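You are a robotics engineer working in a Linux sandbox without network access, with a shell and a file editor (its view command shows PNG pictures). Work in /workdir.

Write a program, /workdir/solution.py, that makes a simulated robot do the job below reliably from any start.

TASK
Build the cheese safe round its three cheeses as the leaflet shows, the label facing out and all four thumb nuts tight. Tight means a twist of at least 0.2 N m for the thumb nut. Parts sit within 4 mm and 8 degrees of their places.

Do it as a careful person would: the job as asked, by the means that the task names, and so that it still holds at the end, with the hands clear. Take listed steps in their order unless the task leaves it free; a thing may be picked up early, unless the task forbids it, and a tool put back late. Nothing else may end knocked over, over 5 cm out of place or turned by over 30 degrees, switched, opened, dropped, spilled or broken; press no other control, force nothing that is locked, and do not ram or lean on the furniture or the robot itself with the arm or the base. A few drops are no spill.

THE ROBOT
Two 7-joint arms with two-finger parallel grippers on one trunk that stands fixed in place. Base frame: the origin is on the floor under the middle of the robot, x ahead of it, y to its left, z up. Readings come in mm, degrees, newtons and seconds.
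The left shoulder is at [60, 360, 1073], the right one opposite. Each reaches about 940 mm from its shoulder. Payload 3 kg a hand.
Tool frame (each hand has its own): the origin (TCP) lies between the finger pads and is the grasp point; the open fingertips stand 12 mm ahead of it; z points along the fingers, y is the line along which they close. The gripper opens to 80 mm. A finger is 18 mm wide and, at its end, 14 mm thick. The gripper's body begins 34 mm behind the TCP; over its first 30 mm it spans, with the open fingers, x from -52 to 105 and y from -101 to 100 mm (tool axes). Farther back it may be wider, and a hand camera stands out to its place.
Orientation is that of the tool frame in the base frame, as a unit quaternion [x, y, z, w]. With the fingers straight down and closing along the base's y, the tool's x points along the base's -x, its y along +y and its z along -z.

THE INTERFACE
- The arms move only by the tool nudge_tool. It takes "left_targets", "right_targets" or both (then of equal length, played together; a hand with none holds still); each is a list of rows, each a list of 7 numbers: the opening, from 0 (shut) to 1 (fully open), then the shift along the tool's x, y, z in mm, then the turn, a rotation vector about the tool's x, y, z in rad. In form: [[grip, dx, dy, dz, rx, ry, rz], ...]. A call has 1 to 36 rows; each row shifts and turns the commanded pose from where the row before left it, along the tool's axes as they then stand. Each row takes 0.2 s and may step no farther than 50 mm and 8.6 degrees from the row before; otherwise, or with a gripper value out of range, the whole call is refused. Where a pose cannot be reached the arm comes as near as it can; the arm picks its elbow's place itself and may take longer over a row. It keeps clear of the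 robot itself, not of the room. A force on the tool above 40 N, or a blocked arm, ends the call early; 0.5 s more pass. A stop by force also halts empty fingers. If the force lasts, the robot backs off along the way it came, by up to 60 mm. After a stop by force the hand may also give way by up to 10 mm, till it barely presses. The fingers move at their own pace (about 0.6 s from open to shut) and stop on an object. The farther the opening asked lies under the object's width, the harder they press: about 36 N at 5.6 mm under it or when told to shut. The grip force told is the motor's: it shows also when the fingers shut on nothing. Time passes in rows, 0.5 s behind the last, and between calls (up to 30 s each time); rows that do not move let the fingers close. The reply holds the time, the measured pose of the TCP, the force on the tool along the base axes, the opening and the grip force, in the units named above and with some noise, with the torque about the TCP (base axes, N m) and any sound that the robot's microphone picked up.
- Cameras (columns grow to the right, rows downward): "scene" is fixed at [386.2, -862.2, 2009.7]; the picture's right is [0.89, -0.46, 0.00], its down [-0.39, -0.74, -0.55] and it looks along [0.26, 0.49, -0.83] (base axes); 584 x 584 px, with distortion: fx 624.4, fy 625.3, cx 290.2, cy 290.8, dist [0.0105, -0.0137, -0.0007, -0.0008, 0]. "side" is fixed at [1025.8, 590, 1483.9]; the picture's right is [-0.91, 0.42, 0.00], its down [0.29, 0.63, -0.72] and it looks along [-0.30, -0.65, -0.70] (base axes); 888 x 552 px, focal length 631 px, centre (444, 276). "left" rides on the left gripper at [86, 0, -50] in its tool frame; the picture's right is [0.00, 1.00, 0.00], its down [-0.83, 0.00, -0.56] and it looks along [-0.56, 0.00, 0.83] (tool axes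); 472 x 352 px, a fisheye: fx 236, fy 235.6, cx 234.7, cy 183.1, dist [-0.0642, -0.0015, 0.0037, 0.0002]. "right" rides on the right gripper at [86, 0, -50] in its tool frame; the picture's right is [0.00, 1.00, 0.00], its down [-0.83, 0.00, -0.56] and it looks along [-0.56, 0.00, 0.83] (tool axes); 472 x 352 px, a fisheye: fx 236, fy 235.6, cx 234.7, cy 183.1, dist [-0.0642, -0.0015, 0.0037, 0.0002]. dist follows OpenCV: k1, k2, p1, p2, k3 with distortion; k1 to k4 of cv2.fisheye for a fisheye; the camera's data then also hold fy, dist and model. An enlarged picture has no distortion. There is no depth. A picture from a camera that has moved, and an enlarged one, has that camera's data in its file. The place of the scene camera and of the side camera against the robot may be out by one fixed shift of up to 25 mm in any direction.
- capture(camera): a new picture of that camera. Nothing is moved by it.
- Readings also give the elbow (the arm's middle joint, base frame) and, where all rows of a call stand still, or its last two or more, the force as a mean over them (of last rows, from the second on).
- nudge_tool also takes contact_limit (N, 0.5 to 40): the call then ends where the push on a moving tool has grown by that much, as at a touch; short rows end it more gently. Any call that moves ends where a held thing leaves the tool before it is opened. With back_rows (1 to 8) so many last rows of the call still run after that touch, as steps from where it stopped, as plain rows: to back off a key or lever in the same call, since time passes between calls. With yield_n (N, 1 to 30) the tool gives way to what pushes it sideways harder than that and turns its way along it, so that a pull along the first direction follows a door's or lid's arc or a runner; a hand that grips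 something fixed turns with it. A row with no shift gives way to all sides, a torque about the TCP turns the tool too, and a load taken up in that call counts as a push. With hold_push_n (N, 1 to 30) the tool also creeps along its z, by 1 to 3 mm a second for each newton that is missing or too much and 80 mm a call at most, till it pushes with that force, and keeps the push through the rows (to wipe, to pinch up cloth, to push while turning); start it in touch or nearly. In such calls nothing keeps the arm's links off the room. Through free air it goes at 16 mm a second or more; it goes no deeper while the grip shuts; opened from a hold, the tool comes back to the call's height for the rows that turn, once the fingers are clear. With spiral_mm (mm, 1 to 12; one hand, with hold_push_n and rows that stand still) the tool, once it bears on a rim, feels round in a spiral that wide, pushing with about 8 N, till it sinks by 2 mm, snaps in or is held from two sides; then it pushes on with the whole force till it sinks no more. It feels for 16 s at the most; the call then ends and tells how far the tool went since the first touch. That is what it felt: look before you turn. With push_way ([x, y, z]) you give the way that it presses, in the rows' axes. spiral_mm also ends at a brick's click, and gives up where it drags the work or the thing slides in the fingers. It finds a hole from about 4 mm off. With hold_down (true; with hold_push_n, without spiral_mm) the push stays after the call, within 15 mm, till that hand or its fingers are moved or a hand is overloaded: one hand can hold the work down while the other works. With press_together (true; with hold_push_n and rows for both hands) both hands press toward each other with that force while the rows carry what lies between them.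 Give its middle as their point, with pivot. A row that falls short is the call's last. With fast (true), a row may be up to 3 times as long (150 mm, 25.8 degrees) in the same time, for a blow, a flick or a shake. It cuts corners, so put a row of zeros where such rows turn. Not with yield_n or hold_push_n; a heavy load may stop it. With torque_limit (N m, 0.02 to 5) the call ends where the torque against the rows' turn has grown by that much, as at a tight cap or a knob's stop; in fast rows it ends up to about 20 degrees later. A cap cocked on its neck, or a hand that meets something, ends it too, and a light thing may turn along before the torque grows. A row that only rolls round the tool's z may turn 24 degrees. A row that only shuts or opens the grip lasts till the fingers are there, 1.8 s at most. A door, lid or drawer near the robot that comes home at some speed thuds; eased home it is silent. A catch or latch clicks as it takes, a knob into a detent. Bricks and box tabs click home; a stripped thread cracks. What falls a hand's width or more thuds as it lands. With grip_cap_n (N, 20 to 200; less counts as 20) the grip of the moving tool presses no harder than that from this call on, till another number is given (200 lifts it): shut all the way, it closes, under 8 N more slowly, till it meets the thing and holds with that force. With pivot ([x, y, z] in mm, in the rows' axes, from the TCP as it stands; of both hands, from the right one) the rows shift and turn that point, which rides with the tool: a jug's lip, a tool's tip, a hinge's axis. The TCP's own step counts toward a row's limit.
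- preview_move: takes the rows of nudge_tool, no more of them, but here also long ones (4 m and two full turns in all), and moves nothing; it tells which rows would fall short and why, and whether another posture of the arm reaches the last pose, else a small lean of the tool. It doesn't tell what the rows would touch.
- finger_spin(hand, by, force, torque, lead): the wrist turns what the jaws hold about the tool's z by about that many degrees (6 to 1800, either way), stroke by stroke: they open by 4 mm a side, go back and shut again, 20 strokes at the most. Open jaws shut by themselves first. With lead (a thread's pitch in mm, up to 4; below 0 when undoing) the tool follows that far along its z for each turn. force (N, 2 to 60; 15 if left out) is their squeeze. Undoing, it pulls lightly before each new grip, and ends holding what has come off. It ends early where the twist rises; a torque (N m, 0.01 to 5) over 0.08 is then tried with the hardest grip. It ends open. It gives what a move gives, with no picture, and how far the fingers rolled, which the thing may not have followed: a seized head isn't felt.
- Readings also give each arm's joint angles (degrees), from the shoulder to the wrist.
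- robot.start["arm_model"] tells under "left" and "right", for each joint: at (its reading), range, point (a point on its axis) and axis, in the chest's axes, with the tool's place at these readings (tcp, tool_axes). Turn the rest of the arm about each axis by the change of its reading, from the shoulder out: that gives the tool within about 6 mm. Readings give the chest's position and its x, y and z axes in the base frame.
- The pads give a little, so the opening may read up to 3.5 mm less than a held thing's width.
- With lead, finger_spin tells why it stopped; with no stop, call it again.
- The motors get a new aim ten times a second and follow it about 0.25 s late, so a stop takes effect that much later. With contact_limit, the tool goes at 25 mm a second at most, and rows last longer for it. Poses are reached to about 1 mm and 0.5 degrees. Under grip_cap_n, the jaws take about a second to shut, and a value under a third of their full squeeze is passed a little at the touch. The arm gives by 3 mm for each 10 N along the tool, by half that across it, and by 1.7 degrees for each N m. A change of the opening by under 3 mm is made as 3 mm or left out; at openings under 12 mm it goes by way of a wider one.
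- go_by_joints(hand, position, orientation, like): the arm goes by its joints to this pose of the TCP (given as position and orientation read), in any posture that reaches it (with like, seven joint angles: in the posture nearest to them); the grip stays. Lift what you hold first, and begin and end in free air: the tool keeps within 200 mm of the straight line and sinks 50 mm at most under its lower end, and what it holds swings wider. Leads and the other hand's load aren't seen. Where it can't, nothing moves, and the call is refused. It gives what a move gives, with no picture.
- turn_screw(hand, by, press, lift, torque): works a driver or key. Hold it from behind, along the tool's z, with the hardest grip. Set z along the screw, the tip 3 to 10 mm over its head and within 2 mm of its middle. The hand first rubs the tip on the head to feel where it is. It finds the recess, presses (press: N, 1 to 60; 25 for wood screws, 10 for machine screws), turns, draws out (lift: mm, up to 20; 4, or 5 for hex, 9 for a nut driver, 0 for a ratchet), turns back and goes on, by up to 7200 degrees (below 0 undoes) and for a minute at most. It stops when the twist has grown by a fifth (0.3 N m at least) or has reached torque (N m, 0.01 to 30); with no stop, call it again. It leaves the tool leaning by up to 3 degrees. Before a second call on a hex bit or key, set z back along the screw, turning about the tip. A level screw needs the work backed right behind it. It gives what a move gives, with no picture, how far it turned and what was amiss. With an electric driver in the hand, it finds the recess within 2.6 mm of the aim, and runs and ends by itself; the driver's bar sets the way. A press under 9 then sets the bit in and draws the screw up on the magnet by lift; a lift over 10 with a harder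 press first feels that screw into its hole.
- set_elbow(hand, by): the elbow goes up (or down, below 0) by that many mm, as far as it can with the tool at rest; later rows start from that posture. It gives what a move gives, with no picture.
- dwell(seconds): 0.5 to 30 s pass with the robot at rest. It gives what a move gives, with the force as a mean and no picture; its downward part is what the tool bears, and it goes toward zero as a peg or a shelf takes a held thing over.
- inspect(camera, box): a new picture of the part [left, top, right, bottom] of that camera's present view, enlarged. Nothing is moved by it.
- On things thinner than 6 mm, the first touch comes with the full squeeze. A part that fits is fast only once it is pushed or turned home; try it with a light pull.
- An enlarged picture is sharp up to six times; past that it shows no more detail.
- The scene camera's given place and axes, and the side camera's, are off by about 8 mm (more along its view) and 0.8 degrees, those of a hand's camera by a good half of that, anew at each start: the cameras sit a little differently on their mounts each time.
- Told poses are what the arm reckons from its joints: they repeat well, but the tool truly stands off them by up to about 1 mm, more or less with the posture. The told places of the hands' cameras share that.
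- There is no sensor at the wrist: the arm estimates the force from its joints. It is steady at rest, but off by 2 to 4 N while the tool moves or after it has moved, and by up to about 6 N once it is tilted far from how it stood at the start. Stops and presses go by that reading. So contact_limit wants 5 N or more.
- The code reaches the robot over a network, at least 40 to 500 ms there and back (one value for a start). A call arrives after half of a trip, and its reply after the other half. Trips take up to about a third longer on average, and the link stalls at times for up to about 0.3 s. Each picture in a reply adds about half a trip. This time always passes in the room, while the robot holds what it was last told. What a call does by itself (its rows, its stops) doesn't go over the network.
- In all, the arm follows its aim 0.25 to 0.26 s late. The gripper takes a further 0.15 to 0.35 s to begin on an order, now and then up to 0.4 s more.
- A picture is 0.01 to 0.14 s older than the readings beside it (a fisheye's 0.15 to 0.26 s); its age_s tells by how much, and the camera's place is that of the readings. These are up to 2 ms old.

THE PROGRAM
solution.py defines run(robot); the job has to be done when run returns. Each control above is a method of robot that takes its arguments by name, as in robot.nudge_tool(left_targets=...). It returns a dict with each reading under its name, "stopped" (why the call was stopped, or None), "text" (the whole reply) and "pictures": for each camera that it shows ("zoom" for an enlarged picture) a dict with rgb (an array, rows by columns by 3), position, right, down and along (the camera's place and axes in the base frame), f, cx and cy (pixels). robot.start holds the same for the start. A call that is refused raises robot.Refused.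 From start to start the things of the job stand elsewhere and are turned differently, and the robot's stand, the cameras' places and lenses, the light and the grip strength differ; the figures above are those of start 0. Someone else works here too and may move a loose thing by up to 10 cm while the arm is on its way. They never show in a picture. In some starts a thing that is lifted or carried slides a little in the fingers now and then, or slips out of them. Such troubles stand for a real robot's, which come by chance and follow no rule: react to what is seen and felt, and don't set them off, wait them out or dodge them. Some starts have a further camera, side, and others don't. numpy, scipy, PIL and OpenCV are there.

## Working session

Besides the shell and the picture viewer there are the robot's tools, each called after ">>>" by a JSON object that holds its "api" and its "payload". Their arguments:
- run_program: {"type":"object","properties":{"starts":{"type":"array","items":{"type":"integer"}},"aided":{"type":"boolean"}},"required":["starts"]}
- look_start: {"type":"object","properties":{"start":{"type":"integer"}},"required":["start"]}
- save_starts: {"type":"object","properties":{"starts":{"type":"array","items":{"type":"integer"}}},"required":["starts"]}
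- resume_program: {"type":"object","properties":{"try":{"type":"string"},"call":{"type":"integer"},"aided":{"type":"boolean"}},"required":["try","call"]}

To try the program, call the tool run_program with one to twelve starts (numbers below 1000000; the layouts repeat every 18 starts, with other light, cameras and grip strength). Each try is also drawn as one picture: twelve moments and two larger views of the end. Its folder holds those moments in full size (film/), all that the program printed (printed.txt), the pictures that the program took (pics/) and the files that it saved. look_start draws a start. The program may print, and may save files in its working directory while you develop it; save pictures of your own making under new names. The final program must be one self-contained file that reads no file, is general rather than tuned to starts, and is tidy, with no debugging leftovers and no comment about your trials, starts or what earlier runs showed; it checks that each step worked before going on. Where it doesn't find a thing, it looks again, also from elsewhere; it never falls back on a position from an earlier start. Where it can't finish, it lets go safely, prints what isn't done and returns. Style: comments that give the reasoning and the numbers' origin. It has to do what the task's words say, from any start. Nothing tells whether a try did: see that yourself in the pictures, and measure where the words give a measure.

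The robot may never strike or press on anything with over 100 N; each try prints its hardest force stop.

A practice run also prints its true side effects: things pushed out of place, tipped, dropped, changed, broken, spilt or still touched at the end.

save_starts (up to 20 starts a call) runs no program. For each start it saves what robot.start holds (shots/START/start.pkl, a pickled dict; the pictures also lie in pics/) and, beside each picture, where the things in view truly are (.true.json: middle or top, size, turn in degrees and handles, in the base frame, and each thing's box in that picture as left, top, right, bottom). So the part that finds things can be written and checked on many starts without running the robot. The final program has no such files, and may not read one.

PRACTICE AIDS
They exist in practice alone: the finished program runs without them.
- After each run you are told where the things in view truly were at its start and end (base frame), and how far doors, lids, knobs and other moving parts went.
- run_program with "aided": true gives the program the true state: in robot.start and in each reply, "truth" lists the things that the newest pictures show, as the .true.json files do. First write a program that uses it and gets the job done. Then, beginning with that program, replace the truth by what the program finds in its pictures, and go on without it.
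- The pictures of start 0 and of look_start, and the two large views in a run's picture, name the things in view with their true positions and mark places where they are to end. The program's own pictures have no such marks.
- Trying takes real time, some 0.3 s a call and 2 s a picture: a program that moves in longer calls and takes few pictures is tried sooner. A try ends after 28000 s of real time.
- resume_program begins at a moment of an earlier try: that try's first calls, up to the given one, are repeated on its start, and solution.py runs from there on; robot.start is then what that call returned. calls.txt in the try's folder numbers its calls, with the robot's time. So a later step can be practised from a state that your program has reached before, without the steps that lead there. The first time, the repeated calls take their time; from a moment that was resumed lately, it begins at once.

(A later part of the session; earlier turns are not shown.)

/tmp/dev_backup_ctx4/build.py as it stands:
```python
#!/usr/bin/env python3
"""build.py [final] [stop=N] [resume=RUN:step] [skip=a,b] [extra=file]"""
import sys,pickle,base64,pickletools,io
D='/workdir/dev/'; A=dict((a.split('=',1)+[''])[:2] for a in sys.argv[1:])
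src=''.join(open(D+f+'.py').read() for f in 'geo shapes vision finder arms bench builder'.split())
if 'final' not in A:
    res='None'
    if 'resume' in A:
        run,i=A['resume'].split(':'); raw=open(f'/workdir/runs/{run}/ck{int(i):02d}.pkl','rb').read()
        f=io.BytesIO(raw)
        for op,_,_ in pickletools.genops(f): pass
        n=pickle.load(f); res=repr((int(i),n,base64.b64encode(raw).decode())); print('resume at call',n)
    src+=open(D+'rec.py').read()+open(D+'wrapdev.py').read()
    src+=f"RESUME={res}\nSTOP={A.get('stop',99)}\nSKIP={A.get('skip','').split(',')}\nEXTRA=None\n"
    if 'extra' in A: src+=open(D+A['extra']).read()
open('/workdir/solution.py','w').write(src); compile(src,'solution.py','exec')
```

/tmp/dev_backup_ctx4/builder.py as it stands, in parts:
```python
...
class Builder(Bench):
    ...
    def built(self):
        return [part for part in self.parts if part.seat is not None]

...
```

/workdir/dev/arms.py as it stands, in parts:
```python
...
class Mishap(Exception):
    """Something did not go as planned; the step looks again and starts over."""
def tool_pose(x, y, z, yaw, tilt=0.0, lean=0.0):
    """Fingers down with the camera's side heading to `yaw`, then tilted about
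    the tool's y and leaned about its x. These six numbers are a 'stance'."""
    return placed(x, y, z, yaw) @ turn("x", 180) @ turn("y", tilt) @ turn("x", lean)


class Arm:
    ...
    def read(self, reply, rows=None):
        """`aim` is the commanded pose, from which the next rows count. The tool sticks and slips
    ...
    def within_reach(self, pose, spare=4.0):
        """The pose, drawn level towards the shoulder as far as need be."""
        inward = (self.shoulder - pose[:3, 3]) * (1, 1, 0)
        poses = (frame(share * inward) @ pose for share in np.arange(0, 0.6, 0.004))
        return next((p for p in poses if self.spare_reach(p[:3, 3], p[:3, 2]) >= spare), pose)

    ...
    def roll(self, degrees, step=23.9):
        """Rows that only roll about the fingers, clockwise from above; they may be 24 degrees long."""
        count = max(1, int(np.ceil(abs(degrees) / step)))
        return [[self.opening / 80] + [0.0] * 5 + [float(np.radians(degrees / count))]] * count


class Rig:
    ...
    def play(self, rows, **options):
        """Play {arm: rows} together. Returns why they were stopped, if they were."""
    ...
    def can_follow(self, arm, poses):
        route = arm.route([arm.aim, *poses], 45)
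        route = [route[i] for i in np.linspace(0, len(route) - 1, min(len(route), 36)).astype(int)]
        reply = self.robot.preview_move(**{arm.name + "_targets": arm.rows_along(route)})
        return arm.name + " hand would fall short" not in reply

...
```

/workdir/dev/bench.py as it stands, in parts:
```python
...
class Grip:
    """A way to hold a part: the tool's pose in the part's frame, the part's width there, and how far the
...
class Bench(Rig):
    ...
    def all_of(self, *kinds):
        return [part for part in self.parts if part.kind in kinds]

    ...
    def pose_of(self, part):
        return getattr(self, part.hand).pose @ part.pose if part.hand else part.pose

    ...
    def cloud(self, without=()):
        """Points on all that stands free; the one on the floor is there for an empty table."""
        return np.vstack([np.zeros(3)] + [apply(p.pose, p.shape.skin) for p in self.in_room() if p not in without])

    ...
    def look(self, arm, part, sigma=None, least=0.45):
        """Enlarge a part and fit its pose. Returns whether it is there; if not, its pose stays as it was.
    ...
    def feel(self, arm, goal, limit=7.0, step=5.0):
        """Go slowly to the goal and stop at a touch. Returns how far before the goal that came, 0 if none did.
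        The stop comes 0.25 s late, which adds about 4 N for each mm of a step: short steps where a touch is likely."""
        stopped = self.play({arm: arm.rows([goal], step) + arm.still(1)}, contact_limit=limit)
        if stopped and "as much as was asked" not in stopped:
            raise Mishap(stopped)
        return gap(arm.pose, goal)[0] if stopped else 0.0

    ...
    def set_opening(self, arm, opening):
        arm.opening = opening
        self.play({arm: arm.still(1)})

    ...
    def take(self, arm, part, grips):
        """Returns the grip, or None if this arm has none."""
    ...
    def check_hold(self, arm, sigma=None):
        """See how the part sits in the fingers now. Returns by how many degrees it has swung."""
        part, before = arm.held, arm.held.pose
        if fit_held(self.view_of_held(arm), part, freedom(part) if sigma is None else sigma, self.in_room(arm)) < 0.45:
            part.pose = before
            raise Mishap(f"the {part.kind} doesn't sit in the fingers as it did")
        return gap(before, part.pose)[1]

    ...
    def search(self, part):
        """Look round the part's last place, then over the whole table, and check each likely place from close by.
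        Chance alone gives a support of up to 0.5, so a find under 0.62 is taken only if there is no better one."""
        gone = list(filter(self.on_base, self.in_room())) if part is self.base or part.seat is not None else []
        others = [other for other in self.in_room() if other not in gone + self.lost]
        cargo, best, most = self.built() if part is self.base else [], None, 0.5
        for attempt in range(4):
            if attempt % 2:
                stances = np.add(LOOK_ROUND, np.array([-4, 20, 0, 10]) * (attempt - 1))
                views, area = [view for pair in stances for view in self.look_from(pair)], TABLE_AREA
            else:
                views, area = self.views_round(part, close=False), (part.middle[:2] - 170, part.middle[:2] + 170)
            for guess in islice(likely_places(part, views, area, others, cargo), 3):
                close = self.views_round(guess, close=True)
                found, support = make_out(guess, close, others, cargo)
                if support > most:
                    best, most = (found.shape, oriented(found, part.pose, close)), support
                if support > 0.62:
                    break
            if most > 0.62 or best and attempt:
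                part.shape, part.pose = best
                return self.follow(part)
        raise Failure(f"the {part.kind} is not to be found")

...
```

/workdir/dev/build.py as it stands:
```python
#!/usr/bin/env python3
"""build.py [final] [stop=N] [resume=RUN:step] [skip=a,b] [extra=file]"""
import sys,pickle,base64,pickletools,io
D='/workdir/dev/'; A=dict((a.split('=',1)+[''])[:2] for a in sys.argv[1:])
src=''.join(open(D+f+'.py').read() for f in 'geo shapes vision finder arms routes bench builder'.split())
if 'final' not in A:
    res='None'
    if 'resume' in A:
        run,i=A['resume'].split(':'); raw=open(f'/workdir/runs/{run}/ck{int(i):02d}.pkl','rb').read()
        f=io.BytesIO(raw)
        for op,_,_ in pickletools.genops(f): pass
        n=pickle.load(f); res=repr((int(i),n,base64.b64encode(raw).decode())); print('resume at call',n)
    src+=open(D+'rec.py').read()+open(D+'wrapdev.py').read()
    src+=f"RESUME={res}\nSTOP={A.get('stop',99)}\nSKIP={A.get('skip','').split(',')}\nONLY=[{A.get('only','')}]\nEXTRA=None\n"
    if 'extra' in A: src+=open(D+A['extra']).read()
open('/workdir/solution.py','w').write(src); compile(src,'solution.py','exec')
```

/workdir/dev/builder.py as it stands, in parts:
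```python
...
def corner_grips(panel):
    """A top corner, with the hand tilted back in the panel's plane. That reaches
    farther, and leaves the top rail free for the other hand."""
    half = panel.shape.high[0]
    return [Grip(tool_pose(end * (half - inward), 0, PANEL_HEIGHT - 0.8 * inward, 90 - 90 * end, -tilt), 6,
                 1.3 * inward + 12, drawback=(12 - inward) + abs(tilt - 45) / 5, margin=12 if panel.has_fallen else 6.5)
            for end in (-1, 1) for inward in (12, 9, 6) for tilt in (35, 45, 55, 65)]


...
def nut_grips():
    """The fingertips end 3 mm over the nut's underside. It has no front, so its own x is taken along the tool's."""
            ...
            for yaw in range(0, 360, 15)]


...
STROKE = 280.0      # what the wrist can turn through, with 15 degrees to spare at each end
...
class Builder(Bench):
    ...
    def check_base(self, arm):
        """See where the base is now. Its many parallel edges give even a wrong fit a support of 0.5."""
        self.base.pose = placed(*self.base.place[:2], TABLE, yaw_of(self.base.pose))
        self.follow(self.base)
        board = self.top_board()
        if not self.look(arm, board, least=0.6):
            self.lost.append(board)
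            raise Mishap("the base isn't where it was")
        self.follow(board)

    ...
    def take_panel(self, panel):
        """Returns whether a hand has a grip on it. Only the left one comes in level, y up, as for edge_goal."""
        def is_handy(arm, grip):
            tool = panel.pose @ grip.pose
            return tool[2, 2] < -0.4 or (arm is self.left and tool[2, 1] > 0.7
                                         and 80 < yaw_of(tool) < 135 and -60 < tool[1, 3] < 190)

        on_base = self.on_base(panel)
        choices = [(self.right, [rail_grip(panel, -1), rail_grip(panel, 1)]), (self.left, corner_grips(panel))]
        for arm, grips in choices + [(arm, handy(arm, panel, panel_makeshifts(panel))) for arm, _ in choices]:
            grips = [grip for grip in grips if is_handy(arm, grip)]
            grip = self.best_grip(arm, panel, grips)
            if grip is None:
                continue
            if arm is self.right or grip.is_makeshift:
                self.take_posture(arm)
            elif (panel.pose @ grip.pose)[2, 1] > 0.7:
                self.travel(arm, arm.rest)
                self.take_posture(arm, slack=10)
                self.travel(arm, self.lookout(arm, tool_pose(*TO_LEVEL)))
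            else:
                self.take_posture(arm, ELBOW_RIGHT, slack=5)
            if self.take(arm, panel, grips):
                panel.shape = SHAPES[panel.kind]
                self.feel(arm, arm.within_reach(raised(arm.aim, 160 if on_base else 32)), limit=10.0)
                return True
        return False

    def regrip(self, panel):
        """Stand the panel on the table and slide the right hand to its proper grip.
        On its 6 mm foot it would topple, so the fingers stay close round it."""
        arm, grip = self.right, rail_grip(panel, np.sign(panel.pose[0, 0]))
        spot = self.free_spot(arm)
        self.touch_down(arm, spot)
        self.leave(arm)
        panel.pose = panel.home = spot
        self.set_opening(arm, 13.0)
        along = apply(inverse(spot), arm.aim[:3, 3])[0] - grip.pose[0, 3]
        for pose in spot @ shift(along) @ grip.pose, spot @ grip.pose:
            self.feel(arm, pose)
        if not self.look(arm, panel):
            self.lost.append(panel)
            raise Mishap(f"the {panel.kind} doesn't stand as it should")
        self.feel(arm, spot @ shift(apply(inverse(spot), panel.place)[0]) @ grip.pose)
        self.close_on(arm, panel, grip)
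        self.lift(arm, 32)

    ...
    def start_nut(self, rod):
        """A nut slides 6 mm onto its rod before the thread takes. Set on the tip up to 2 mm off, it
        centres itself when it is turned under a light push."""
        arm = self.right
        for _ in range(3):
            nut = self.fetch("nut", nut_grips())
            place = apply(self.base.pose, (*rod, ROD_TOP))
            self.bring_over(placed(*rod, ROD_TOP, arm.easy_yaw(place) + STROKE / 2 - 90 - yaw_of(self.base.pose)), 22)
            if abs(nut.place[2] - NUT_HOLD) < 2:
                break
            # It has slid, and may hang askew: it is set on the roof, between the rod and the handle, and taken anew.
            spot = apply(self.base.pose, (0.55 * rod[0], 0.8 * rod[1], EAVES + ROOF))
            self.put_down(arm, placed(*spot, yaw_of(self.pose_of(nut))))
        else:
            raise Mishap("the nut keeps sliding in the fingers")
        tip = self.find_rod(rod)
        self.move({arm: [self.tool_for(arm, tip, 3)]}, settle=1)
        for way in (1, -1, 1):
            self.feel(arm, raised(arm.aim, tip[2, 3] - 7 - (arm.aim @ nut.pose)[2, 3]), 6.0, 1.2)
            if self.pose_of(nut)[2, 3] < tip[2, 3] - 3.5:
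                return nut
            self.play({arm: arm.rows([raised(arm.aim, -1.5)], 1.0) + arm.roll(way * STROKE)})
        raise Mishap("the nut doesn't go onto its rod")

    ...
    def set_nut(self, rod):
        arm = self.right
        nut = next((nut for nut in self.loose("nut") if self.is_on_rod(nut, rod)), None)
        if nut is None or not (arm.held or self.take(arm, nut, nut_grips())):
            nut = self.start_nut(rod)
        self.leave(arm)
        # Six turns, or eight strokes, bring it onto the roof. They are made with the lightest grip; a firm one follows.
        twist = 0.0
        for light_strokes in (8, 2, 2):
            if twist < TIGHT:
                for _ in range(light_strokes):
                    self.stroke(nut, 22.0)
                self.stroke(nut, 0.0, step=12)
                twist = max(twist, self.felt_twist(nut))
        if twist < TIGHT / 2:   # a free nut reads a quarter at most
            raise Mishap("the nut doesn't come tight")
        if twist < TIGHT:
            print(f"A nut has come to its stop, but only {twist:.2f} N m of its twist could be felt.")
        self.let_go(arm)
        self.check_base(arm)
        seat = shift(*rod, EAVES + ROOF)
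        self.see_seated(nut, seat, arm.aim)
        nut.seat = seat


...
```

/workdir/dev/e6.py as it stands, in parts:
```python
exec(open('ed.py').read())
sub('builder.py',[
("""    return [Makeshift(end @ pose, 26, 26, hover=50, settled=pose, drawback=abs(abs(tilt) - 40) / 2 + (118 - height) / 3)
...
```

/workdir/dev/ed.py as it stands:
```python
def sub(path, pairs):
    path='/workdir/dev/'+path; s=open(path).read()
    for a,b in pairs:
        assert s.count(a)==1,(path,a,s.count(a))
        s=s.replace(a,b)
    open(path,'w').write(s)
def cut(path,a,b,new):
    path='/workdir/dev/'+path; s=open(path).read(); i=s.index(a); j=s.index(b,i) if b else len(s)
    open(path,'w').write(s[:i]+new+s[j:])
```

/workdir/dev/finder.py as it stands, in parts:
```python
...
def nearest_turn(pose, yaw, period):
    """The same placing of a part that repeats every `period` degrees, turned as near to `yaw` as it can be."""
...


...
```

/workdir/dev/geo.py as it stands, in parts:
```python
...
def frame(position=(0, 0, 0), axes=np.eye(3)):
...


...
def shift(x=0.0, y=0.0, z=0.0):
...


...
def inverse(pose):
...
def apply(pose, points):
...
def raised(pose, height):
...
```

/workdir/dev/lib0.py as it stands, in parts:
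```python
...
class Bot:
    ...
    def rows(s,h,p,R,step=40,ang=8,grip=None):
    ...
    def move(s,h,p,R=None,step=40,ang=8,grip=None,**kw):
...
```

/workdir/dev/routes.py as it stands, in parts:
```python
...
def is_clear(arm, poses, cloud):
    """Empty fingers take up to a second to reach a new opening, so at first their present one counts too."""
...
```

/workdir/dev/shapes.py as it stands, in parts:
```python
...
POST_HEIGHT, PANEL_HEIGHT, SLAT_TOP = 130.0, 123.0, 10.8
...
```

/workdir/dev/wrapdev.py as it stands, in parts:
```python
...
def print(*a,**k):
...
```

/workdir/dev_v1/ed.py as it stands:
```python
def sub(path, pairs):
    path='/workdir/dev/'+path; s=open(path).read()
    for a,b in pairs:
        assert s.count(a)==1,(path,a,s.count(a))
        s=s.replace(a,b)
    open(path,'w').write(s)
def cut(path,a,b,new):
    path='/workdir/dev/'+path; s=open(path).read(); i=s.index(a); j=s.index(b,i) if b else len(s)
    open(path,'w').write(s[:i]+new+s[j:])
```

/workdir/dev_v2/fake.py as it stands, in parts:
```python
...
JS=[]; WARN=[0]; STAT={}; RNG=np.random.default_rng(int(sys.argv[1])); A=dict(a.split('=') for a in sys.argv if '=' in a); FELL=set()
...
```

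```bash
cd /workdir; cat > /tmp/e1.py <<'E'
exec(open('dev/ed.py').read())
sub('builder.py',[
('''        """See where the base is now. Its many parallel edges give even a wrong fit a support of 0.5."""
''','''        """See where the base is now. While it is bare, its many parallel edges give even a wrong
        fit a support of 0.5; among the edges of posts and walls, a right one may get only 0.55."""
'''),
('if not self.look(arm, board, least=0.6):','if not self.look(arm, board, least=0.5 if len(self.built()) > 7 else 0.6):'),
('''        if not self.look(arm, panel):
            self.lost.append(panel)
            raise Mishap(f"the {panel.kind} doesn't stand as it should")
        self.feel(arm, spot @ shift(apply(inverse(spot), panel.place)[0]) @ grip.pose)
''','''        self.set_opening(arm, grip.shut)    # which sets it upright for the picture
        if self.look(arm, panel):
            self.set_opening(arm, 13.0)
            self.feel(arm, spot @ shift(apply(inverse(spot), panel.place)[0]) @ grip.pose)
'''),
('''                self.feel(arm, arm.within_reach(raised(arm.aim, 160 if on_base else 32)), limit=10.0)
                return True
        return False
''','''                self.feel(arm, arm.within_reach(raised(arm.aim, 160 if on_base else 32)), limit=10.0)
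                self.draw_from_stand(arm)
                return True
        return False

    def draw_from_stand(self, arm):
        """A panel that sags in the fingers keeps a corner in its slot, and would drag the stand
        along. So it leaves lengthwise, towards the robot, until it is 10 mm clear of the stand."""
        slots = self.all_of("stand")
        for slot in slots:
            outward, length = nearest_turn(slot.pose, 180, 180), slot.shape.high[0] + arm.held.shape.high[0] + 10
            along, aside, _ = apply(inverse(outward), self.pose_of(arm.held)[:3, 3])
            goal = frame((length - along) * outward[:3, 0]) @ arm.aim
            if (abs(aside) < 20 and abs(along) < length and is_clear(arm, [arm.aim, goal], self.cloud(slots))
                    and self.can_follow(arm, [goal])):
                return self.move({arm: [goal]})
'''),
('''        """A nut slides 6 mm onto its rod before the thread takes. Set on the tip up to 2 mm off, it
        centres itself when it is turned under a light push."""
''','''        """A nut slides 6 mm onto its rod before the thread takes. Set on the tip up to 2 mm off, it centres itself when
        it is turned under a light push. Each such turn is undone, so that a nut that is lifted off is never fast."""
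'''),
('''        for way in (1, -1, 1):
            self.feel(arm, raised(arm.aim, tip[2, 3] - 7 - (arm.aim @ nut.pose)[2, 3]), 6.0, 1.2)
            if self.pose_of(nut)[2, 3] < tip[2, 3] - 3.5:
                return nut
            self.play({arm: arm.rows([raised(arm.aim, -1.5)], 1.0) + arm.roll(way * STROKE)})
''','''        for attempt in range(4):
            self.feel(arm, raised(arm.aim, tip[2, 3] - 7 - (arm.aim @ nut.pose)[2, 3]), 6.0, 1.2)
            if attempt:
                self.check_hold(arm)    # if it has slid in the fingers, it is deeper than it seems
            if self.pose_of(nut)[2, 3] < tip[2, 3] - 3.5:
                return nut
            self.play({arm: arm.rows([raised(arm.aim, -1.5)], 1.0) + arm.roll(STROKE) + arm.roll(-STROKE)})
'''),
('''        if nut is None or not (arm.held or self.take(arm, nut, nut_grips())):
            nut = self.start_nut(rod)
''','''        if nut is None:
            nut = self.start_nut(rod)
        elif not (arm.held or self.take(arm, nut, nut_grips())):
            raise Mishap("the nut on the rod is out of reach")
'''),
])
E
python3 /tmp/e1.py; python3 - <<'E'
import re,glob
# how the nuts went on: number of turns needed
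import collections
C=collections.Counter()
for r in sorted(glob.glob('/workdir/runs/02[012]_*')):
    L=[l for l in open(r+'/log.txt',errors='ignore') if l.startswith('[')]
    for i,l in enumerate(L):
        if 'fit rod end' in l:
            n=0; zs=[]
            for x in L[i+1:i+16]:
                if 'grip_cap' in x or 'PRINT' in x: break
                if ' play r' in x and 'contact_limit' in x:
                    n+=1; zs.append(float(re.search(r'play r\d+ \[\s*(\S+)\s+(\S+)\s+(\S+)',x)[3]))
            C[n]+=1
            if n>1: print(r[-11:],l[:10],zs)
print(C)
E
```

```text
020_start31 [625 1129] [918.5, 914.2]
020_start40 [429 760]  [918.5, 916.4]
020_start40 [450 805]  [919.0, 914.6]
020_start49 [480 863]  [919.2, 914.3]
021_start50 [469 812]  [918.7, 914.4]
021_start54 [525 1038] [919.1, 914.8]
021_start56 [678 1256] [919.4, 915.2]
021_start57 [533 975]  [919.3, 915.1]
021_start58 [613 1161] [916.4, 915.8]
022_start59 [532 1114] [920.2, 915.5]
022_start60 [475 862]  [919.0, 914.3]
022_start60 [557 1069] [919.0, 914.2]
022_start60 [625 1228] [920.7, 916.1]
022_start61 [440 716]  [919.7, 914.7]
022_start61 [502 856]  [919.8, 914.3]
022_start61 [596 1111] [920.3, 915.8]
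022_start62 [677 1470] [922.1, 917.8, 917.4]
022_start63 [550 984]  [919.2, 915.2]
022_start63 [598 1123] [920.5, 915.9]
022_start65 [421 668]  [920.5, 915.2]
022_start65 [493 864]  [919.3, 915.2]
022_start65 [536 985]  [920.3, 919.7, 914.5]
022_start66 [492 979]  [920.0, 915.8]
Counter({1: 69, 2: 21, 3: 2})
```

```bash
cd /workdir; grep -n "_CAP" dev/wrapdev.py; sed -i 's/_CAP = 2200/_CAP = 2600/' dev/wrapdev.py; python3 dev/build.py; cat dev/fakeall.sh dev/fsum.sh; sed -n 1,40p dev/fake.py
```

```text
57:_CAP=[2200]
59:    if s.robot.clock>_CAP[0]: _CAP[0]=1e9; raise Failure('dev time cap')
#!/bin/bash
# fakeall.sh offset args...
o=$1; shift; cd /workdir/dev
for s in 0 1 2 3 4 5 6 7 8; do python3 fake.py $((s+o)) "$@" > /tmp/f$s.txt 2>&1; done & for s in 9 10 11 12 13 14 15 16 17; do python3 fake.py $((s+o)) "$@" > /tmp/f$s.txt 2>&1; done; wait
for s in $(seq 0 17); do echo "== $s" $(grep -oE "FAILED.{0,90}|sim [0-9]*|cpu [0-9]*" /tmp/f$s.txt | head -3) "|" $(grep -E "^  search" /tmp/f$s.txt | sed -E 's/  search //; s/panel//; s/ t [0-9]+//; s/\. / /g; s/ +/ /g' | head -${1:-5} | tr '\n' ';'); grep -oE "!! .*|Starting.*" /tmp/f$s.txt | grep -v "None.*base\|left the tool\|right roof 25" | sed 's/Starting the step again//' | cut -c1-100| head -${2:-3}; done
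#!/usr/bin/env python3
"""Kinematic smoke test of solution.py (dev build): blank pictures, fits pretend to succeed."""
import sys,os,pickle,copy,json,glob,time
import numpy as np
from scipy.spatial.transform import Rotation as R
S=int(sys.argv[1]); os.makedirs('/tmp/fake_start%d'%S,exist_ok=True); os.chdir('/tmp/fake_start%d'%S); S%=18
G={'__name__':'sol'}; 
import types; M=types.ModuleType('sol'); sys.modules['sol']=M; G=M.__dict__
exec(compile(open('/workdir/solution.py').read(),'solution.py','exec'),G)
exec(open('/workdir/dev/devtools.py').read(),G)
globals().update({k:v for k,v in G.items() if k not in('print','__name__')})
exec(open('/workdir/dev/ik.py').read())
class Fake:
    class Refused(Exception): pass
    def __init__(s):
        s.start=pickle.load(open(f'/workdir/shots/{S}/start.pkl','rb')); s.t=0
        s.P={h:frame(s.start[h+'_position'],R.from_quat(s.start[h+'_orientation']).as_matrix()) for h in('left','right')}
        s.mount={h:inverse(s.P[h])@told_pose(s.start['pictures'][h]) for h in s.P}
        s.w={h:80. for h in s.P}; s.g={h:0 for h in s.P}; s.n=0; s.pics=0
        s.ik={h:IK(s.start['arm_model'][h]) for h in s.P}; s.q={h:s.ik[h].solve(np.radians(s.start[h+'_joint angles']),s.P[h])[0] for h in s.P}
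    def rep(s,**k):
        r=dict(clock=s.t,stopped=None,text='',pictures={},truth=[dict(name=n,centre=[740,-100,750],yaw=s.n*40,foot_top_z=[740,760]) for n in ('thumb nut','grooved post','goat cheese','ashed cheese','washed cheese','short gauze panel','labelled gauze panel')])
        for h,P in s.P.items():
            r.update({h+'_position':list(P[:3,3]),h+'_orientation':list(R.from_matrix(P[:3,:3]).as_quat()),h+'_gripper_width':s.w[h],h+'_grip_force':s.g[h],h+'_contact_force':[0,0,0],h+'_moment':[0,0,.01*s.g[h]],h+'_joint angles':list(np.degrees(s.q[h]))})
        r.update(k); return r
    def nudge_tool(s,left_targets=None,right_targets=None,**o):
        for h,rows in(('left',left_targets),('right',right_targets)):
            if not rows: continue
            assert 1<=len(rows)<=36
            for r in rows:
                assert 0<=r[0]<=1 and np.linalg.norm(r[1:4])<=50 and np.degrees(np.linalg.norm(r[4:]))<=(24 if not any(r[1:6]) else 8.6),r
                s.P[h]=s.P[h]@from_step(np.array(r[1:]))
                if any(r[1:]):
                    s.q[h],e=s.ik[h].solve(s.q[h],s.P[h]); q=np.degrees(s.q[h]); JS.append((h,*q))
                    if (e>2e-3 or q[5]<6) and s.n!=WARN[0]: WARN[0]=s.n; print('  !! joints',h,'miss' if e>2e-3 else 'wrist',q.round().astype(int).tolist(),getattr(B[0],h).stance(s.P[h]).round().astype(int).tolist(),getattr(getattr(B[0],h).held,'kind',''))
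                if watch(h,s.P[h],r,o): s.w[h]=0; s.g[h]=0; return s.rep(stopped='the held thing left the tool')
            w=80*rows[-1][0]; s.w[h]=w; s.g[h]=0
            if WIDTH[h] is not None:
                if w<WIDTH[h]: s.w[h]=WIDTH[h]; s.g[h]=30
                elif 'nut' not in str(getattr(B[0],h).grip and getattr(B[0],h).grip.width==25 and 'nut'): WIDTH[h]=None
```

```bash
cd /workdir; sed -i 's/_CAP=\[2200\]/_CAP=[2700]/' dev/wrapdev.py; python3 dev/build.py; time timeout 575 bash dev/fakeall.sh 0 > /tmp/all.txt 2>&1; cat /tmp/all.txt | cut -c1-200; grep -A12 "===== 13" /tmp/fake_start0/log.txt | cut -c1-130
```

```text
[243 410] ===== 13 short panel
[245 415] play l8 [794.16 222.67 900.66 189.   -35.    -0.  ] w19.0 g0 F[0 0 0] M[0. 0. 0.] r20 [ 630. -540. 1020.  180.   -0.    
[247 416] play l1 [803.39 224.13 887.31 189.   -35.    -0.  ] w19.0 g0 F[0 0 0] M[0. 0. 0.]  
[248 419] play l7 [819.65 226.71 863.8  189.   -35.    -0.  ] w19.0 g0 F[0 0 0] M[0. 0. 0.] {'contact_limit': 7.0} 
[249 420] play l1 [819.65 226.71 863.8  189.   -35.    -0.  ] w6 g30 F[0 0 0] M[0.  0.  0.3]  
[250 422] play l8 [819.65 226.71 895.8  189.   -35.    -0.  ] w6 g30 F[0 0 0] M[0.  0.  0.3] {'contact_limit': 10.0} 
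[252 424] play l5 [696.19 207.15 895.8  189.   -35.    -0.  ] w6 g30 F[0 0 0] M[0.  0.  0.3]  
[254 429] play l21 [780.  -47.  885.8  90.  -35.   -0. ] w6 g30 F[0 0 0] M[0.  0.  0.3]  
[255 431] play l6 [780.  -47.  865.8  90.  -35.   -0. ] w6 g30 F[0 0 0] M[0.  0.  0.3] {'contact_limit': 7.0} 
[256 434] play r10 [ 755. -185.  940.  205.   -0.    0.] w19.0 g0 F[0 0 0] M[0. 0. 0.]  
[258 437] play r10 [ 780. -120.  910.  270.   -0.    0.] w19.0 g0 F[0 0 0] M[0. 0. 0.]  
[260 438] play r1 [ 780. -136.  890.  270.    0.    0.] w19.0 g0 F[0 0 0] M[0. 0. 0.]  
[261 440] play r6 [ 780. -136.  865.  270.    0.    0.] w19.0 g0 F[0 0 0] M[0. 0. 0.] {'contact_limit': 7.0} 
real	2m19.116s
user	4m21.388s
sys	0m4.891s
```

```bash
cd /workdir; bash dev/fsum.sh 0 4 | cut -c1-200; for s in $(seq 0 17); do grep -A2 -E "play l8 .*contact_limit.: 10" /tmp/fake_start$s/log.txt | grep -E "play l" | grep -v contact_limit | sed -E 's/.*play (l[0-9]+) \[ *([0-9.-]+) +([0-9.-]+) +([0-9.-]+) +([0-9.-]+).*/\1(\2,\3,\5)/' | tr '\n' ' '; echo; done
```

```text
== 0 sim 1077 cpu 13 |
!! joints left wrist [91, 55, -60, 122, 114, 6, -47] [622, 171, 883, 189, -45, 0] long panel
== 1 sim 1087 cpu 13 |
== 2 sim 1081 cpu 12 |
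== 3 sim 1064 cpu 17 |
== 4 sim 1034 cpu 13 |
== 5 sim 1101 cpu 15 |
== 6 sim 1104 cpu 14 |
!! joints left wrist [94, 57, -61, 128, 102, 4, -28] [602, 192, 883, 197, -45, 0] long panel
== 7 sim 1064 cpu 14 |
== 8 sim 1076 cpu 16 |
== 9 sim 1074 cpu 12 |
== 10 sim 1071 cpu 13 |
== 11 sim 1055 cpu 11 |
== 12 sim 1117 cpu 17 |
== 13 sim 1080 cpu 17 |
== 14 sim 1059 cpu 13 |
== 15 sim 1053 cpu 16 |
== 16 sim 1064 cpu 13 |
== 17 sim 1077 cpu 16 |
l6(641.77,250.8,189.) l26(780.,-65.,90.) l5(696.19,207.15,189.) l21(780.,-47.,90.) l5(704.19,156.15,189.) l20(780.,-47.,90.) l6(664.91,97.23,189.) l18(780.,-45.,90.) 
l6(651.57,393.95,160.) l29(780.,-45.,90.) l5(660.73,279.88,160.) l24(780.,-47.,90.) l5(677.73,328.88,160.) l27(780.,-47.,90.) l6(598.45,246.12,160.) l21(780.,-45.,90.) 
l6(677.08,368.09,155.) l28(780.,-45.,90.) l5(676.68,253.23,155.) l24(780.,-47.,90.) l5(700.4,299.96,155.) l25(780.,-50.,90.) l5(612.41,226.07,155.) l21(780.,-45.,90.) 
l6(608.55,305.3,184.) l24(780.,-25.,90.) l5(659.43,256.58,184.) l24(780.,-47.,90.) l5(663.43,204.58,184.) l21(780.,-47.,90.) l6(620.16,149.79,184.) l17(780.,-5.,90.) 
l6(608.19,189.77,212.) l23(780.,-65.,90.) l5(676.05,170.67,212.) l21(780.,-47.,90.) l5(704.05,126.67,212.) l21(780.,-47.,90.) l5(691.27,57.43,212.) l21(780.,-65.,90.) 
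l6(646.08,133.91,205.) l21(780.,-65.,90.) l5(710.68,106.77,205.) l19(780.,-47.,90.) l5(732.68,59.77,205.) l19(780.,-47.,90.) l6(711.76,-8.1,205.) l20(780.,-65.,90.) 
l6(601.83,252.22,197.) l24(780.,-65.,90.) l5(661.78,216.96,197.) l24(760.,-67.,90.) l5(676.78,166.96,197.) l22(760.,-67.,90.) l6(647.22,103.48,197.) l19(780.,-65.,90.) 
l5(579.,275.,180.) l26(780.,-65.,90.) l5(626.,223.,180.) l20(780.,-47.,90.) l5(626.,171.,180.) l20(780.,-47.,90.) l5(579.,119.5,180.) l19(780.,-65.,90.) 
l6(649.45,373.52,156.) l30(780.,-65.,90.) l5(649.39,259.4,156.) l24(780.,-47.,90.) l5(671.39,306.4,156.) l26(780.,-47.,90.) l5(585.69,230.54,156.) l20(780.,-65.,90.) 
l5(598.23,219.48,186.) l22(720.,-85.,90.) l5(650.98,173.39,186.) l21(760.,-87.,90.) l5(655.98,121.39,186.) l20(760.,-87.,90.) l6(614.66,64.95,186.) l18(780.,-65.,90.) 
l6(584.03,299.93,179.) l29(760.,-85.,90.) l5(633.03,247.05,179.) l22(760.,-90.,90.) l5(630.03,195.11,179.) l22(760.,-87.,90.) l6(582.13,143.43,179.) l20(760.,-85.,90.) 
l6(691.31,383.41,143.) l30(760.,-65.,90.) l5(666.84,272.12,143.) l27(760.,-87.,90.) l5(697.84,314.12,143.) l28(760.,-87.,90.) l5(597.62,259.8,143.) l21(780.,-65.,90.) 
l5(560.14,210.15,182.) l22(680.,-25.,90.) l5(609.11,160.79,182.) l22(740.,-107.,90.) l5(611.11,108.79,182.) l20(740.,-107.,90.) l6(565.95,54.64,182.) l19(760.,-85.,90.) 
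l6(570.19,291.69,188.) l28(780.,-65.,90.) l5(623.73,247.23,188.) l23(780.,-47.,90.) l5(630.73,195.23,188.) l22(780.,-47.,90.) l5(590.42,137.13,188.) l21(780.,-65.,90.) 
l5(583.69,59.95,215.) l20(740.,-85.,90.) l5(653.19,44.9,215.) l19(760.,-87.,90.) l5(683.19,1.9,215.) l19(760.,-87.,90.) l5(674.54,-67.55,215.) l20(760.,-85.,90.) 
l6(650.89,385.91,157.) l31(780.,-65.,90.) l5(654.15,271.55,157.) l25(760.,-87.,90.) l5(674.15,319.55,157.) l26(760.,-87.,90.) l5(590.04,241.98,157.) l20(780.,-65.,90.) 
l6(681.89,404.91,157.) l31(780.,-65.,90.) l5(684.15,290.55,157.) l28(760.,-87.,90.) l5(705.15,338.55,157.) l29(760.,-87.,90.) l5(621.04,260.98,157.) l23(780.,-65.,90.) 
l6(653.94,398.63,159.) l30(780.,-45.,90.) l5(660.82,284.79,159.) l25(780.,-47.,90.) l5(678.82,332.79,159.) l27(780.,-47.,90.) l6(597.92,252.77,159.) l22(780.,-45.,90.) 
```

```bash
cd /workdir; sed -n 40,200p dev/fake.py
```

```text
                elif 'nut' not in str(getattr(B[0],h).grip and getattr(B[0],h).grip.width==25 and 'nut'): WIDTH[h]=None
            a=getattr(B[0],h)
            if a.spare_reach(s.P[h][:3,3],s.P[h][:3,2])<0: print('  !! out of reach',h,a.stance(s.P[h]))
        s.t+=.2*len(left_targets or right_targets)+.8; s.n+=1
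        return s.rep()
    def pic(s,h):
        p=dict(s.start['pictures'][h]); E=s.P[h]@s.mount[h]
        p.update(position=E[:3,3],right=E[:3,0],down=E[:3,1],along=E[:3,2]); s.t+=.5; s.pics+=1
        return p
    def capture(s,camera): return s.rep(pictures={camera:s.pic(camera)})
    def inspect(s,camera,box): return s.rep(pictures={'zoom':s.pic(camera)})
    def go_by_joints(s,hand,position,orientation,like): s.P[hand]=frame(position,R.from_quat(orientation).as_matrix()); s.q[hand]=s.ik[hand].solve(np.radians(like),s.P[hand],it=99)[0]; return s.rep()
    def preview_move(s,left_targets=None,right_targets=None):
        h='left' if left_targets else 'right'; P,q=s.P[h],s.q[h]; rows=left_targets or right_targets; assert 1<=len(rows)<=36
        for r in rows:
            for k in range(3):
                q,e=s.ik[h].solve(q,P@from_step(np.array(r[1:])*(k+1)/3))
            P=P@from_step(np.array(r[1:]))
            if e>2e-3: print('  !! preview short',h); return {h+' hand would fall short':'x','pictures':{}}
        return {'pictures':{}}
    def dwell(s,seconds): s.t+=seconds; return s.rep()
    def finger_spin(s,hand,by,**k):
        s.P[hand]=s.P[hand]@shift(z=k.get('lead',0)*by/360); s.t+=30; return s.rep(**{'fingers rolled':100})
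DROPS=[]; JS=[]; WARN=[0]; STAT={}; RNG=np.random.default_rng(int(sys.argv[1])); A=dict(a.split('=') for a in sys.argv if '=' in a); FELL=set()
def fake_search(s,part):
    others=[p for p in s.in_room() if p is not part]; k=part.kind
    if part in FELL:
        FELL.discard(part)
        for i in range(500):
            shape=TOPPLED.get(k,SHAPES[k]); att=turn('x',RNG.choice([90,-90]) if k in TOPPLED else RNG.choice([180,90]) if k=='nut' else 103 if k=='ashed cheese' else RNG.choice([180,90]) if 'cheese' in k else 0)
            yaw=yaw_of(part.pose)+RNG.normal()*15 if k in PANELS else RNG.uniform(0,360)
            off=(turn('z',yaw)@att)[:2,2]*62+RNG.normal(size=2)*(20+i) if k in PANELS else RNG.normal(size=2)*(40+i)
            g=Part(k,placed(*(part.middle[:2]+off),TABLE,yaw)@shape.resting(att),shape=shape)
            if g.middle[0]>590 and clearance(shift(0,0,3000),0,s.cloud([part]))>0 and nearest_box(apply(inverse(g.pose),s.cloud([part])),np.array([[g.shape.low,g.shape.high]]),9)>3: break
        part.pose,part.shape=g.pose,shape
    elif k=='base' or part.seat is not None: pass
    elif k in('roof','base','rack'): part.pose=placed(*part.place[:2],ground_at(part.middle,others),yaw_of(part.pose))
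    elif k not in PANELS:
        t=tilt_of(part.pose); up=part.pose[:3,2]
        if t<(11 if k=='post' else 45): part.shape=SHAPES[k]; att=np.eye(4)
        else: att=turn('z',np.degrees(np.arctan2(up[1],up[0])))@turn('y',90 if t<112 or k=='post' else 180)
        part.pose=shift(*part.middle[:2],ground_at(part.middle,others))@part.shape.resting(att)
    else: part.pose=shift(z=TABLE+3-part.middle[2])@part.pose
    print('\n  search',k,part.middle.round(),'yaw %.0f tilt %.0f'%(yaw_of(part.pose),tilt_of(part.pose)),'t',round(s.robot._r.t))
Bench.search=fake_search
def watch(h,P,r,o):
    b=B[0]; a=getattr(b,h)
    if not b.parts or np.linalg.norm(r[1:4])<6 or o: return
    if a.held and a.held.kind.split()[-1] in A.get('drop','').split(',') and WIDTH[h] and DROPS.count(a.held)<int(A.get('n',1)) and RNG.random()<float(A.get('p',.02)):
        DROPS.append(a.held)
        WIDTH[h]=None; FELL.add(a.held); return True
    if a.held:
        low=apply(P@a.held.pose,a.held.shape.hull)[:,2].min()-TABLE; t=STAT.setdefault(a.held.kind.split()[-1],np.zeros(3)); t+=np.linalg.norm(r[1:4])*np.array([1,low>40,low>100])
    if 'clear' in sys.argv and not(a.squeeze>2 and not a.held):
        c=clearance(P,a.width,b.cloud(),a.held); t=table_clearance(P,a.width,a.held)
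        if min(c,t)<2.5: print('  !! close',h,a.held and a.held.kind,round(c,1),round(t,1),a.stance(P).round(),min(b.in_room(),key=lambda p:clearance(P,a.width,apply(p.pose,p.shape.skin),a.held)).kind)
    if a.spare_reach(P[:3,3],P[:3,2])<2 or abs(a.twist(P))>152: print('  !! reach/twist',h,a.stance(P).round(),a.twist(P))
WIDTH={'left':None,'right':None}; B=[None]
_c0=Bench.close_on
def close_on(s,arm,part,grip): WIDTH[arm.name]=grip.width; return _c0(s,arm,part,grip)
Bench.close_on=close_on
f0=G['fit']
def fit_(views,freedoms,*a,**k):
    b={p:p.pose for p in freedoms}
    if 'real' in sys.argv: f0(views,freedoms,*a,**k)
    for p in b: p.pose=b[p]
    return {p:1. for p in b}
EndFace.measured_pose=lambda s:s.pose; EndFace.moved_since=lambda s,e:0; G['label_side']=lambda v,p:-1
G['fit']=fit_; G['fit_held']=lambda *a:1.
def survey(s):
    B[0]=s; s.parts=[p for p in truth_parts(S) if p.kind in SHAPES]
    for p in s.parts:
        if p.kind in('base','roof','rack') : p.pose=nearest_turn(p.pose,-90,180)
        if 'cheese' in p.kind: goat=p; p.pose=placed(*p.place,-90)
    nuts=s.all_of('nut')
    while len(s.all_of('nut'))<4:
        q=np.r_[RNG.uniform((630,-20),(730,80)),TABLE]
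        if np.linalg.norm((s.cloud()-q)[:,:2],axis=1).min()>RNG.uniform(25,50): s.parts.append(Part('nut',shift(*q)))
    ch=s.all_of(*CHEESES); d=ch[0].place-ch[1].place
    s.parts.append(Part('slate',placed(*np.mean([c.place[:2] for c in ch],0),TABLE,np.degrees(np.arctan2(d[1],d[0])))))
    s.parts+=[Part('stand',p.pose@shift(z=-8)) for p in s.all_of(*PANELS)]
    for k in A.get('move','').split(','):
        for p in s.all_of(k)[:2]:
            P0=p.pose
            for i in range(300):
                a=RNG.normal()*.6; p.pose=shift(*(100-i/4)*np.array([np.cos(a),np.sin(a)]))@P0
                if apply(p.pose,p.shape.hull)[:,0].max()<1000 and nearest_box(apply(inverse(p.pose),s.cloud([p])),np.array([[p.shape.low,p.shape.high]]),39)>20: break
            else: p.pose=P0
            print('  search moved',k,p.place.round())
    for a in s.arms: a.camera.table_tone=np.array([0,0,5.])
Builder.survey=survey
_pl0=Rig.play
def _pl(s,rows,**o):
    r=_pl0(s,rows,**o)
    if r and 'injected' in r:
        for a in rows:
            if a.held: FELL.add(a.held); WIDTH[a.name]=None
    return r
Rig.play=_pl
_sd0=Bench.stand_down
def _sd(s):
    with open('end.pkl','wb') as f: G['_Pk'](f).dump(s)
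    _sd0(s)
Bench.stand_down=_sd
r=Fake(); t=time.time(); G['run'](r); print('\nsim',r.t,'moves',r.n,'pics',r.pics,'cpu',time.time()-t)
for h in('left','right'):
    J_=np.array([j[1:] for j in JS if j[0]==h]); print('RANGE',h,J_.min(0).round().astype(int).tolist(),J_.max(0).round().astype(int).tolist())
print({k:v.round().tolist() for k,v in STAT.items()})
print(''.join(l.split('PRINT')[0][-700:] for l in open('log.txt').read().split('EXC')[1:]))
```

```bash
cd /workdir; python3 - <<'E'
s=open('dev/fake.py').read()
s=s.replace("JS.append((h,*q))","JS.append((h,*q)); (h=='left' and B[0].left.held) and J6.setdefault(id(B[0].left.held),[]).append(q)")
s=s.replace("DROPS=[]; JS=[];","DROPS=[]; JS=[]; J6={};")
s+="\nprint('J6',[(int(np.array(v)[:,5].min()),int(np.abs(np.array(v)[:,4]).max()),int(np.array(v)[:,3].max())) for v in J6.values()])\n"
open('dev/fake.py','w').write(s)
E
timeout 280 bash dev/fakeall.sh 0; grep -h J6 /tmp/f{0..17}.txt > /tmp/new.txt
cp dev/builder.py /tmp/builder_new.py; sed -i 's/^                self.draw_from_stand(arm)$/                pass/' dev/builder.py; python3 dev/build.py; timeout 280 bash dev/fakeall.sh 0; grep -h J6 /tmp/f{0..17}.txt > /tmp/old.txt; cp /tmp/builder_new.py dev/builder.py; python3 dev/build.py; paste /tmp/old.txt /tmp/new.txt
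```

```text
J6 [(41, 13, 107), (41, 16, 107), (38, 2, 118), (19, 127, 129), (28, 106, 118), (38, 111, 117), (22, 116, 96)]	J6 [(41, 13, 107), (41, 16, 107), (38, 2, 118), (-2, 123, 126), (43, 116, 120), (26, 102, 115), (27, 130, 115)]
J6 [(43, 15, 104), (37, 15, 120), (40, 15, 115), (38, 118, 127), (37, 101, 121), (42, 102, 106), (38, 125, 113)]	J6 [(43, 15, 104), (37, 15, 120), (40, 15, 115), (38, 119, 132), (35, 107, 132), (44, 106, 127), (40, 131, 139)]
J6 [(43, 7, 105), (35, 3, 126), (40, 3, 115), (39, 116, 126), (37, 100, 121), (42, 99, 104), (37, 123, 109)]	J6 [(43, 7, 105), (35, 3, 126), (40, 3, 115), (39, 115, 127), (35, 103, 125), (42, 103, 122), (37, 128, 135)]
J6 [(47, 17, 97), (41, 12, 111), (23, 125, 130), (42, 115, 128), (29, 105, 123), (27, 126, 109)]	J6 [(47, 17, 97), (41, 12, 111), (22, 135, 140), (25, 110, 127), (33, 110, 126), (14, 128, 124)]
J6 [(34, 5, 128), (16, 126, 126), (29, 104, 114), (42, 114, 114), (20, 117, 98)]	J6 [(34, 5, 128), (16, 127, 129), (29, 104, 114), (42, 114, 111), (19, 124, 109)]
J6 [(40, 10, 110), (40, 5, 112), (40, 3, 115), (17, 124, 116), (30, 102, 108), (40, 110, 106), (21, 107, 82), (41, 21, 89)]	J6 [(40, 10, 110), (40, 5, 112), (40, 3, 115), (18, 127, 120), (29, 101, 108), (41, 110, 102), (20, 117, 100), (41, 21, 89)]
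J6 [(48, 13, 97), (46, 17, 101), (38, 2, 117), (18, 129, 136), (25, 105, 122), (37, 111, 119), (20, 120, 104), (45, 20, 79)]	J6 [(48, 13, 97), (46, 17, 101), (38, 2, 117), (1, 130, 131), (25, 105, 124), (38, 112, 118), (17, 126, 118), (45, 20, 79)]
J6 [(47, 12, 100), (39, 10, 115), (23, 128, 137), (44, 116, 132), (29, 106, 127), (29, 128, 112)]	J6 [(47, 12, 100), (39, 10, 115), (23, 136, 142), (24, 112, 133), (38, 115, 133), (14, 130, 128)]
J6 [(37, 5, 121), (39, 5, 114), (39, 116, 123), (38, 101, 120), (43, 102, 110), (39, 126, 115)]	J6 [(37, 5, 121), (39, 5, 114), (40, 117, 132), (34, 106, 133), (44, 106, 128), (41, 131, 140)]
J6 [(44, 11, 105), (38, 7, 117), (43, 6, 107), (18, 132, 137), (27, 109, 124), (39, 115, 126), (21, 120, 103)]	J6 [(44, 11, 105), (38, 7, 117), (43, 6, 107), (16, 133, 135), (23, 104, 123), (36, 111, 121), (16, 124, 120)]
J6 [(38, 6, 119), (32, 3, 132), (25, 127, 135), (42, 114, 129), (29, 106, 127), (28, 127, 111), (48, 21, 77)]	J6 [(38, 6, 119), (32, 3, 132), (25, 136, 144), (44, 118, 134), (21, 106, 131), (27, 133, 132), (48, 21, 77)]
J6 [(39, 6, 112), (39, 4, 115), (47, 108, 120), (40, 96, 119), (43, 93, 108), (40, 119, 112)]	J6 [(39, 6, 112), (39, 4, 115), (47, 108, 121), (38, 96, 125), (43, 94, 119), (40, 119, 137)]
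J6 [(48, 18, 99), (40, 2, 114), (35, 6, 126), (40, 2, 115), (20, 127, 135), (29, 105, 121), (37, 111, 124), (19, 121, 104)]	J6 [(48, 18, 99), (40, 2, 114), (35, 6, 126), (40, 2, 115), (18, 136, 141), (24, 112, 130), (39, 112, 128), (14, 127, 126)]
J6 [(37, 6, 121), (40, 6, 115), (21, 129, 139), (26, 110, 132), (40, 114, 128), (19, 124, 112)]	J6 [(37, 6, 121), (40, 6, 115), (20, 137, 144), (24, 113, 133), (38, 114, 132), (13, 127, 128)]
J6 [(38, 10, 116), (38, 9, 116), (19, 125, 119), (30, 102, 112), (44, 113, 110), (19, 112, 89)]	J6 [(38, 10, 116), (38, 9, 116), (20, 124, 122), (32, 96, 107), (43, 105, 98), (20, 115, 96)]
J6 [(34, 4, 128), (39, 116, 124), (37, 101, 118), (41, 101, 108), (36, 125, 114)]	J6 [(34, 4, 128), (40, 117, 130), (34, 107, 133), (42, 104, 127), (38, 130, 139)]
J6 [(38, 6, 119), (39, 7, 113), (40, 115, 127), (34, 102, 128), (41, 97, 105), (33, 120, 110)]	J6 [(38, 6, 119), (39, 7, 113), (40, 114, 126), (34, 103, 128), (40, 101, 121), (34, 127, 134)]
J6 [(43, 15, 105), (41, 13, 112), (38, 117, 127), (38, 100, 113), (42, 101, 109), (37, 125, 114)]	J6 [(43, 15, 105), (41, 13, 112), (39, 117, 131), (35, 106, 132), (43, 105, 127), (39, 130, 139)]
```

```bash
cd /workdir; python3 - <<'E'
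exec(open('dev/ed.py').read())
sub('builder.py',[('''    half = panel.shape.high[0]
    return [Grip(tool_pose(end * (half - inward), 0, PANEL_HEIGHT - 0.8 * inward, 90 - 90 * end, -tilt), 6,
                 1.3 * inward + 12, drawback=(12 - inward) + abs(tilt - 45) / 5, margin=12 if panel.has_fallen else 6.5)
''','''    half, (best, margin) = panel.shape.high[0], (45, 12) if panel.has_fallen else (35, 6.5)
    return [Grip(tool_pose(end * (half - inward), 0, PANEL_HEIGHT - 0.8 * inward, 90 - 90 * end, -tilt), 6,
                 1.3 * inward + 12, drawback=(12 - inward) + abs(tilt - best) / 5, margin=margin)
''')])
E
python3 dev/build.py; timeout 280 bash dev/fakeall.sh 0; grep -h J6 /tmp/f{0..17}.txt | sed -E 's/\([0-9]+, [0-9]{1,2}, [0-9]+\),? ?//g'; bash dev/fsum.sh 0 4 | grep -v "^==" | cut -c1-200
python3 - <<'E'
import re,glob
import numpy as np
V=[]
for r in sorted(glob.glob('/workdir/runs/01[4-9]_*')+glob.glob('/workdir/runs/02*_*')):
    try: L=[l for l in open(r+'/log.txt',errors='ignore') if l.startswith('[')]
    except: continue
    for i,l in enumerate(L):
        m=re.search(r'fit (\w+) panel +sup (\S+) d \[(.*?)\] at \[(.*?)\]',l)
        if m and ' play r' in L[i-1] and ' play r' in L[i-2] and any('play l' in x and 'contact_limit' in x for x in L[i-5:i-2]):
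            d=[float(x) for x in m[3].split()]; a=[float(x) for x in m[4].split()]
            V.append((a[4],d,r[-11:],l[:10],m[1],m[2]))
print(len(V))
for v in sorted(V,key=lambda v:-v[0]-abs(v[1][2])/2)[:14]: print(v)
E
```

```text
J6 [(20, 102, 129), (34, 110, 119), (26, 102, 115), (38, 111, 114)]
J6 [(38, 102, 129), (33, 106, 132), (41, 105, 127), (40, 113, 136)]
J6 [(40, 100, 125), (34, 102, 125), (41, 102, 122), (37, 110, 132)]
J6 [(24, 115, 137), (37, 115, 129), (22, 102, 125), (34, 113, 126)]
J6 [(28, 107, 128), (45, 117, 114), (30, 103, 111), (42, 114, 107)]
J6 [(28, 106, 120), (44, 114, 108), (30, 100, 102), (40, 107, 97), ]
J6 [(21, 107, 134), (37, 113, 124), (27, 104, 118), (40, 113, 116), ]
J6 [(23, 116, 140), (39, 117, 135), (23, 110, 131), (39, 116, 131)]
J6 [(39, 101, 130), (33, 106, 133), (42, 105, 128), (42, 113, 138)]
J6 [(22, 113, 133), (39, 113, 124), (25, 102, 121), (39, 113, 120)]
J6 [(24, 113, 141), (37, 115, 133), (21, 106, 131), (36, 115, 132), ]
J6 [(33, 101, 135)]
J6 [(21, 115, 140), (40, 118, 132), (24, 103, 127), (38, 112, 127)]
J6 [(22, 117, 142), (40, 118, 135), (23, 103, 130), (38, 114, 130)]
J6 [(31, 104, 120), (45, 112, 106), (40, 105, 96)]
J6 [(39, 101, 128), (32, 106, 133), (40, 104, 127), (37, 111, 137)]
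J6 [(33, 103, 128), (39, 100, 121), (33, 107, 131)]
J6 [(39, 101, 129), (33, 105, 132), (41, 104, 127), (39, 112, 136)]
242
(0.68, [-5.48, 0.13, -10.72, 0.1, 0.34, 0.06], '016_start18', '[483 854] ', 'long', '0.78')
(0.29, [-5.66, -0.24, -10.33, 0.24, 0.32, 0.14], '021_start54', '[308 639] ', 'long', '0.71')
(0.34, [-3.52, 0.56, -9.46, 0.1, 0.12, 0.24], '016_start18', '[641 1174]', 'short', '0.82')
(1.59, [-2.88, 0.58, 6.69, -0.14, 1.44, 0.43], '020_start40', '[260 474] ', 'short', '0.56')
(0.95, [-2.48, 2.25, 2.8, 0.73, 0.54, 0.04], '017_start27', '[264 466] ', 'short', '0.68')
(0.35, [1.58, 0.8, 2.9, 0.56, 0.02, -0.27], '021_start58', '[474 940] ', 'short', '0.73')
(0.85, [0.24, 1.43, -1.52, 0.62, 0.64, 0.18], '019_start51', '[411 746] ', 'long', '0.79')
(1.04, [-4.6, -1.01, -1.03, -0.56, -0.82, 0.24], '021_start34', '[279 616] ', 'long', '0.72')
(1.16, [-0.66, -1.98, 0.42, -0.72, -0.47, 0.17], '014_start19', '[316 523] ', 'long', '0.63')
(0.76, [-4.95, -0.34, 1.2, 0.16, 0.35, -0.1], '016_start25', '[243 411] ', 'long', '0.71')
(0.89, [-5.1, 1.88, -0.93, 0.51, 0.42, 0.39], '018_start40', '[308 574] ', 'long', '0.73')
(0.92, [3.77, -0.51, -0.86, -0.36, -0.45, 0.02], '022_start70', '[355 692] ', 'short', '0.64')
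(0.99, [4.33, -0.45, 0.69, -0.57, -0.26, 0.11], '016_start20', '[304 513] ', 'long', '0.65')
(0.59, [-5.51, 0.49, 1.47, 0.3, 0.1, -0.01], '020_start30', '[520 1133]', 'labelled', '0.74')
```

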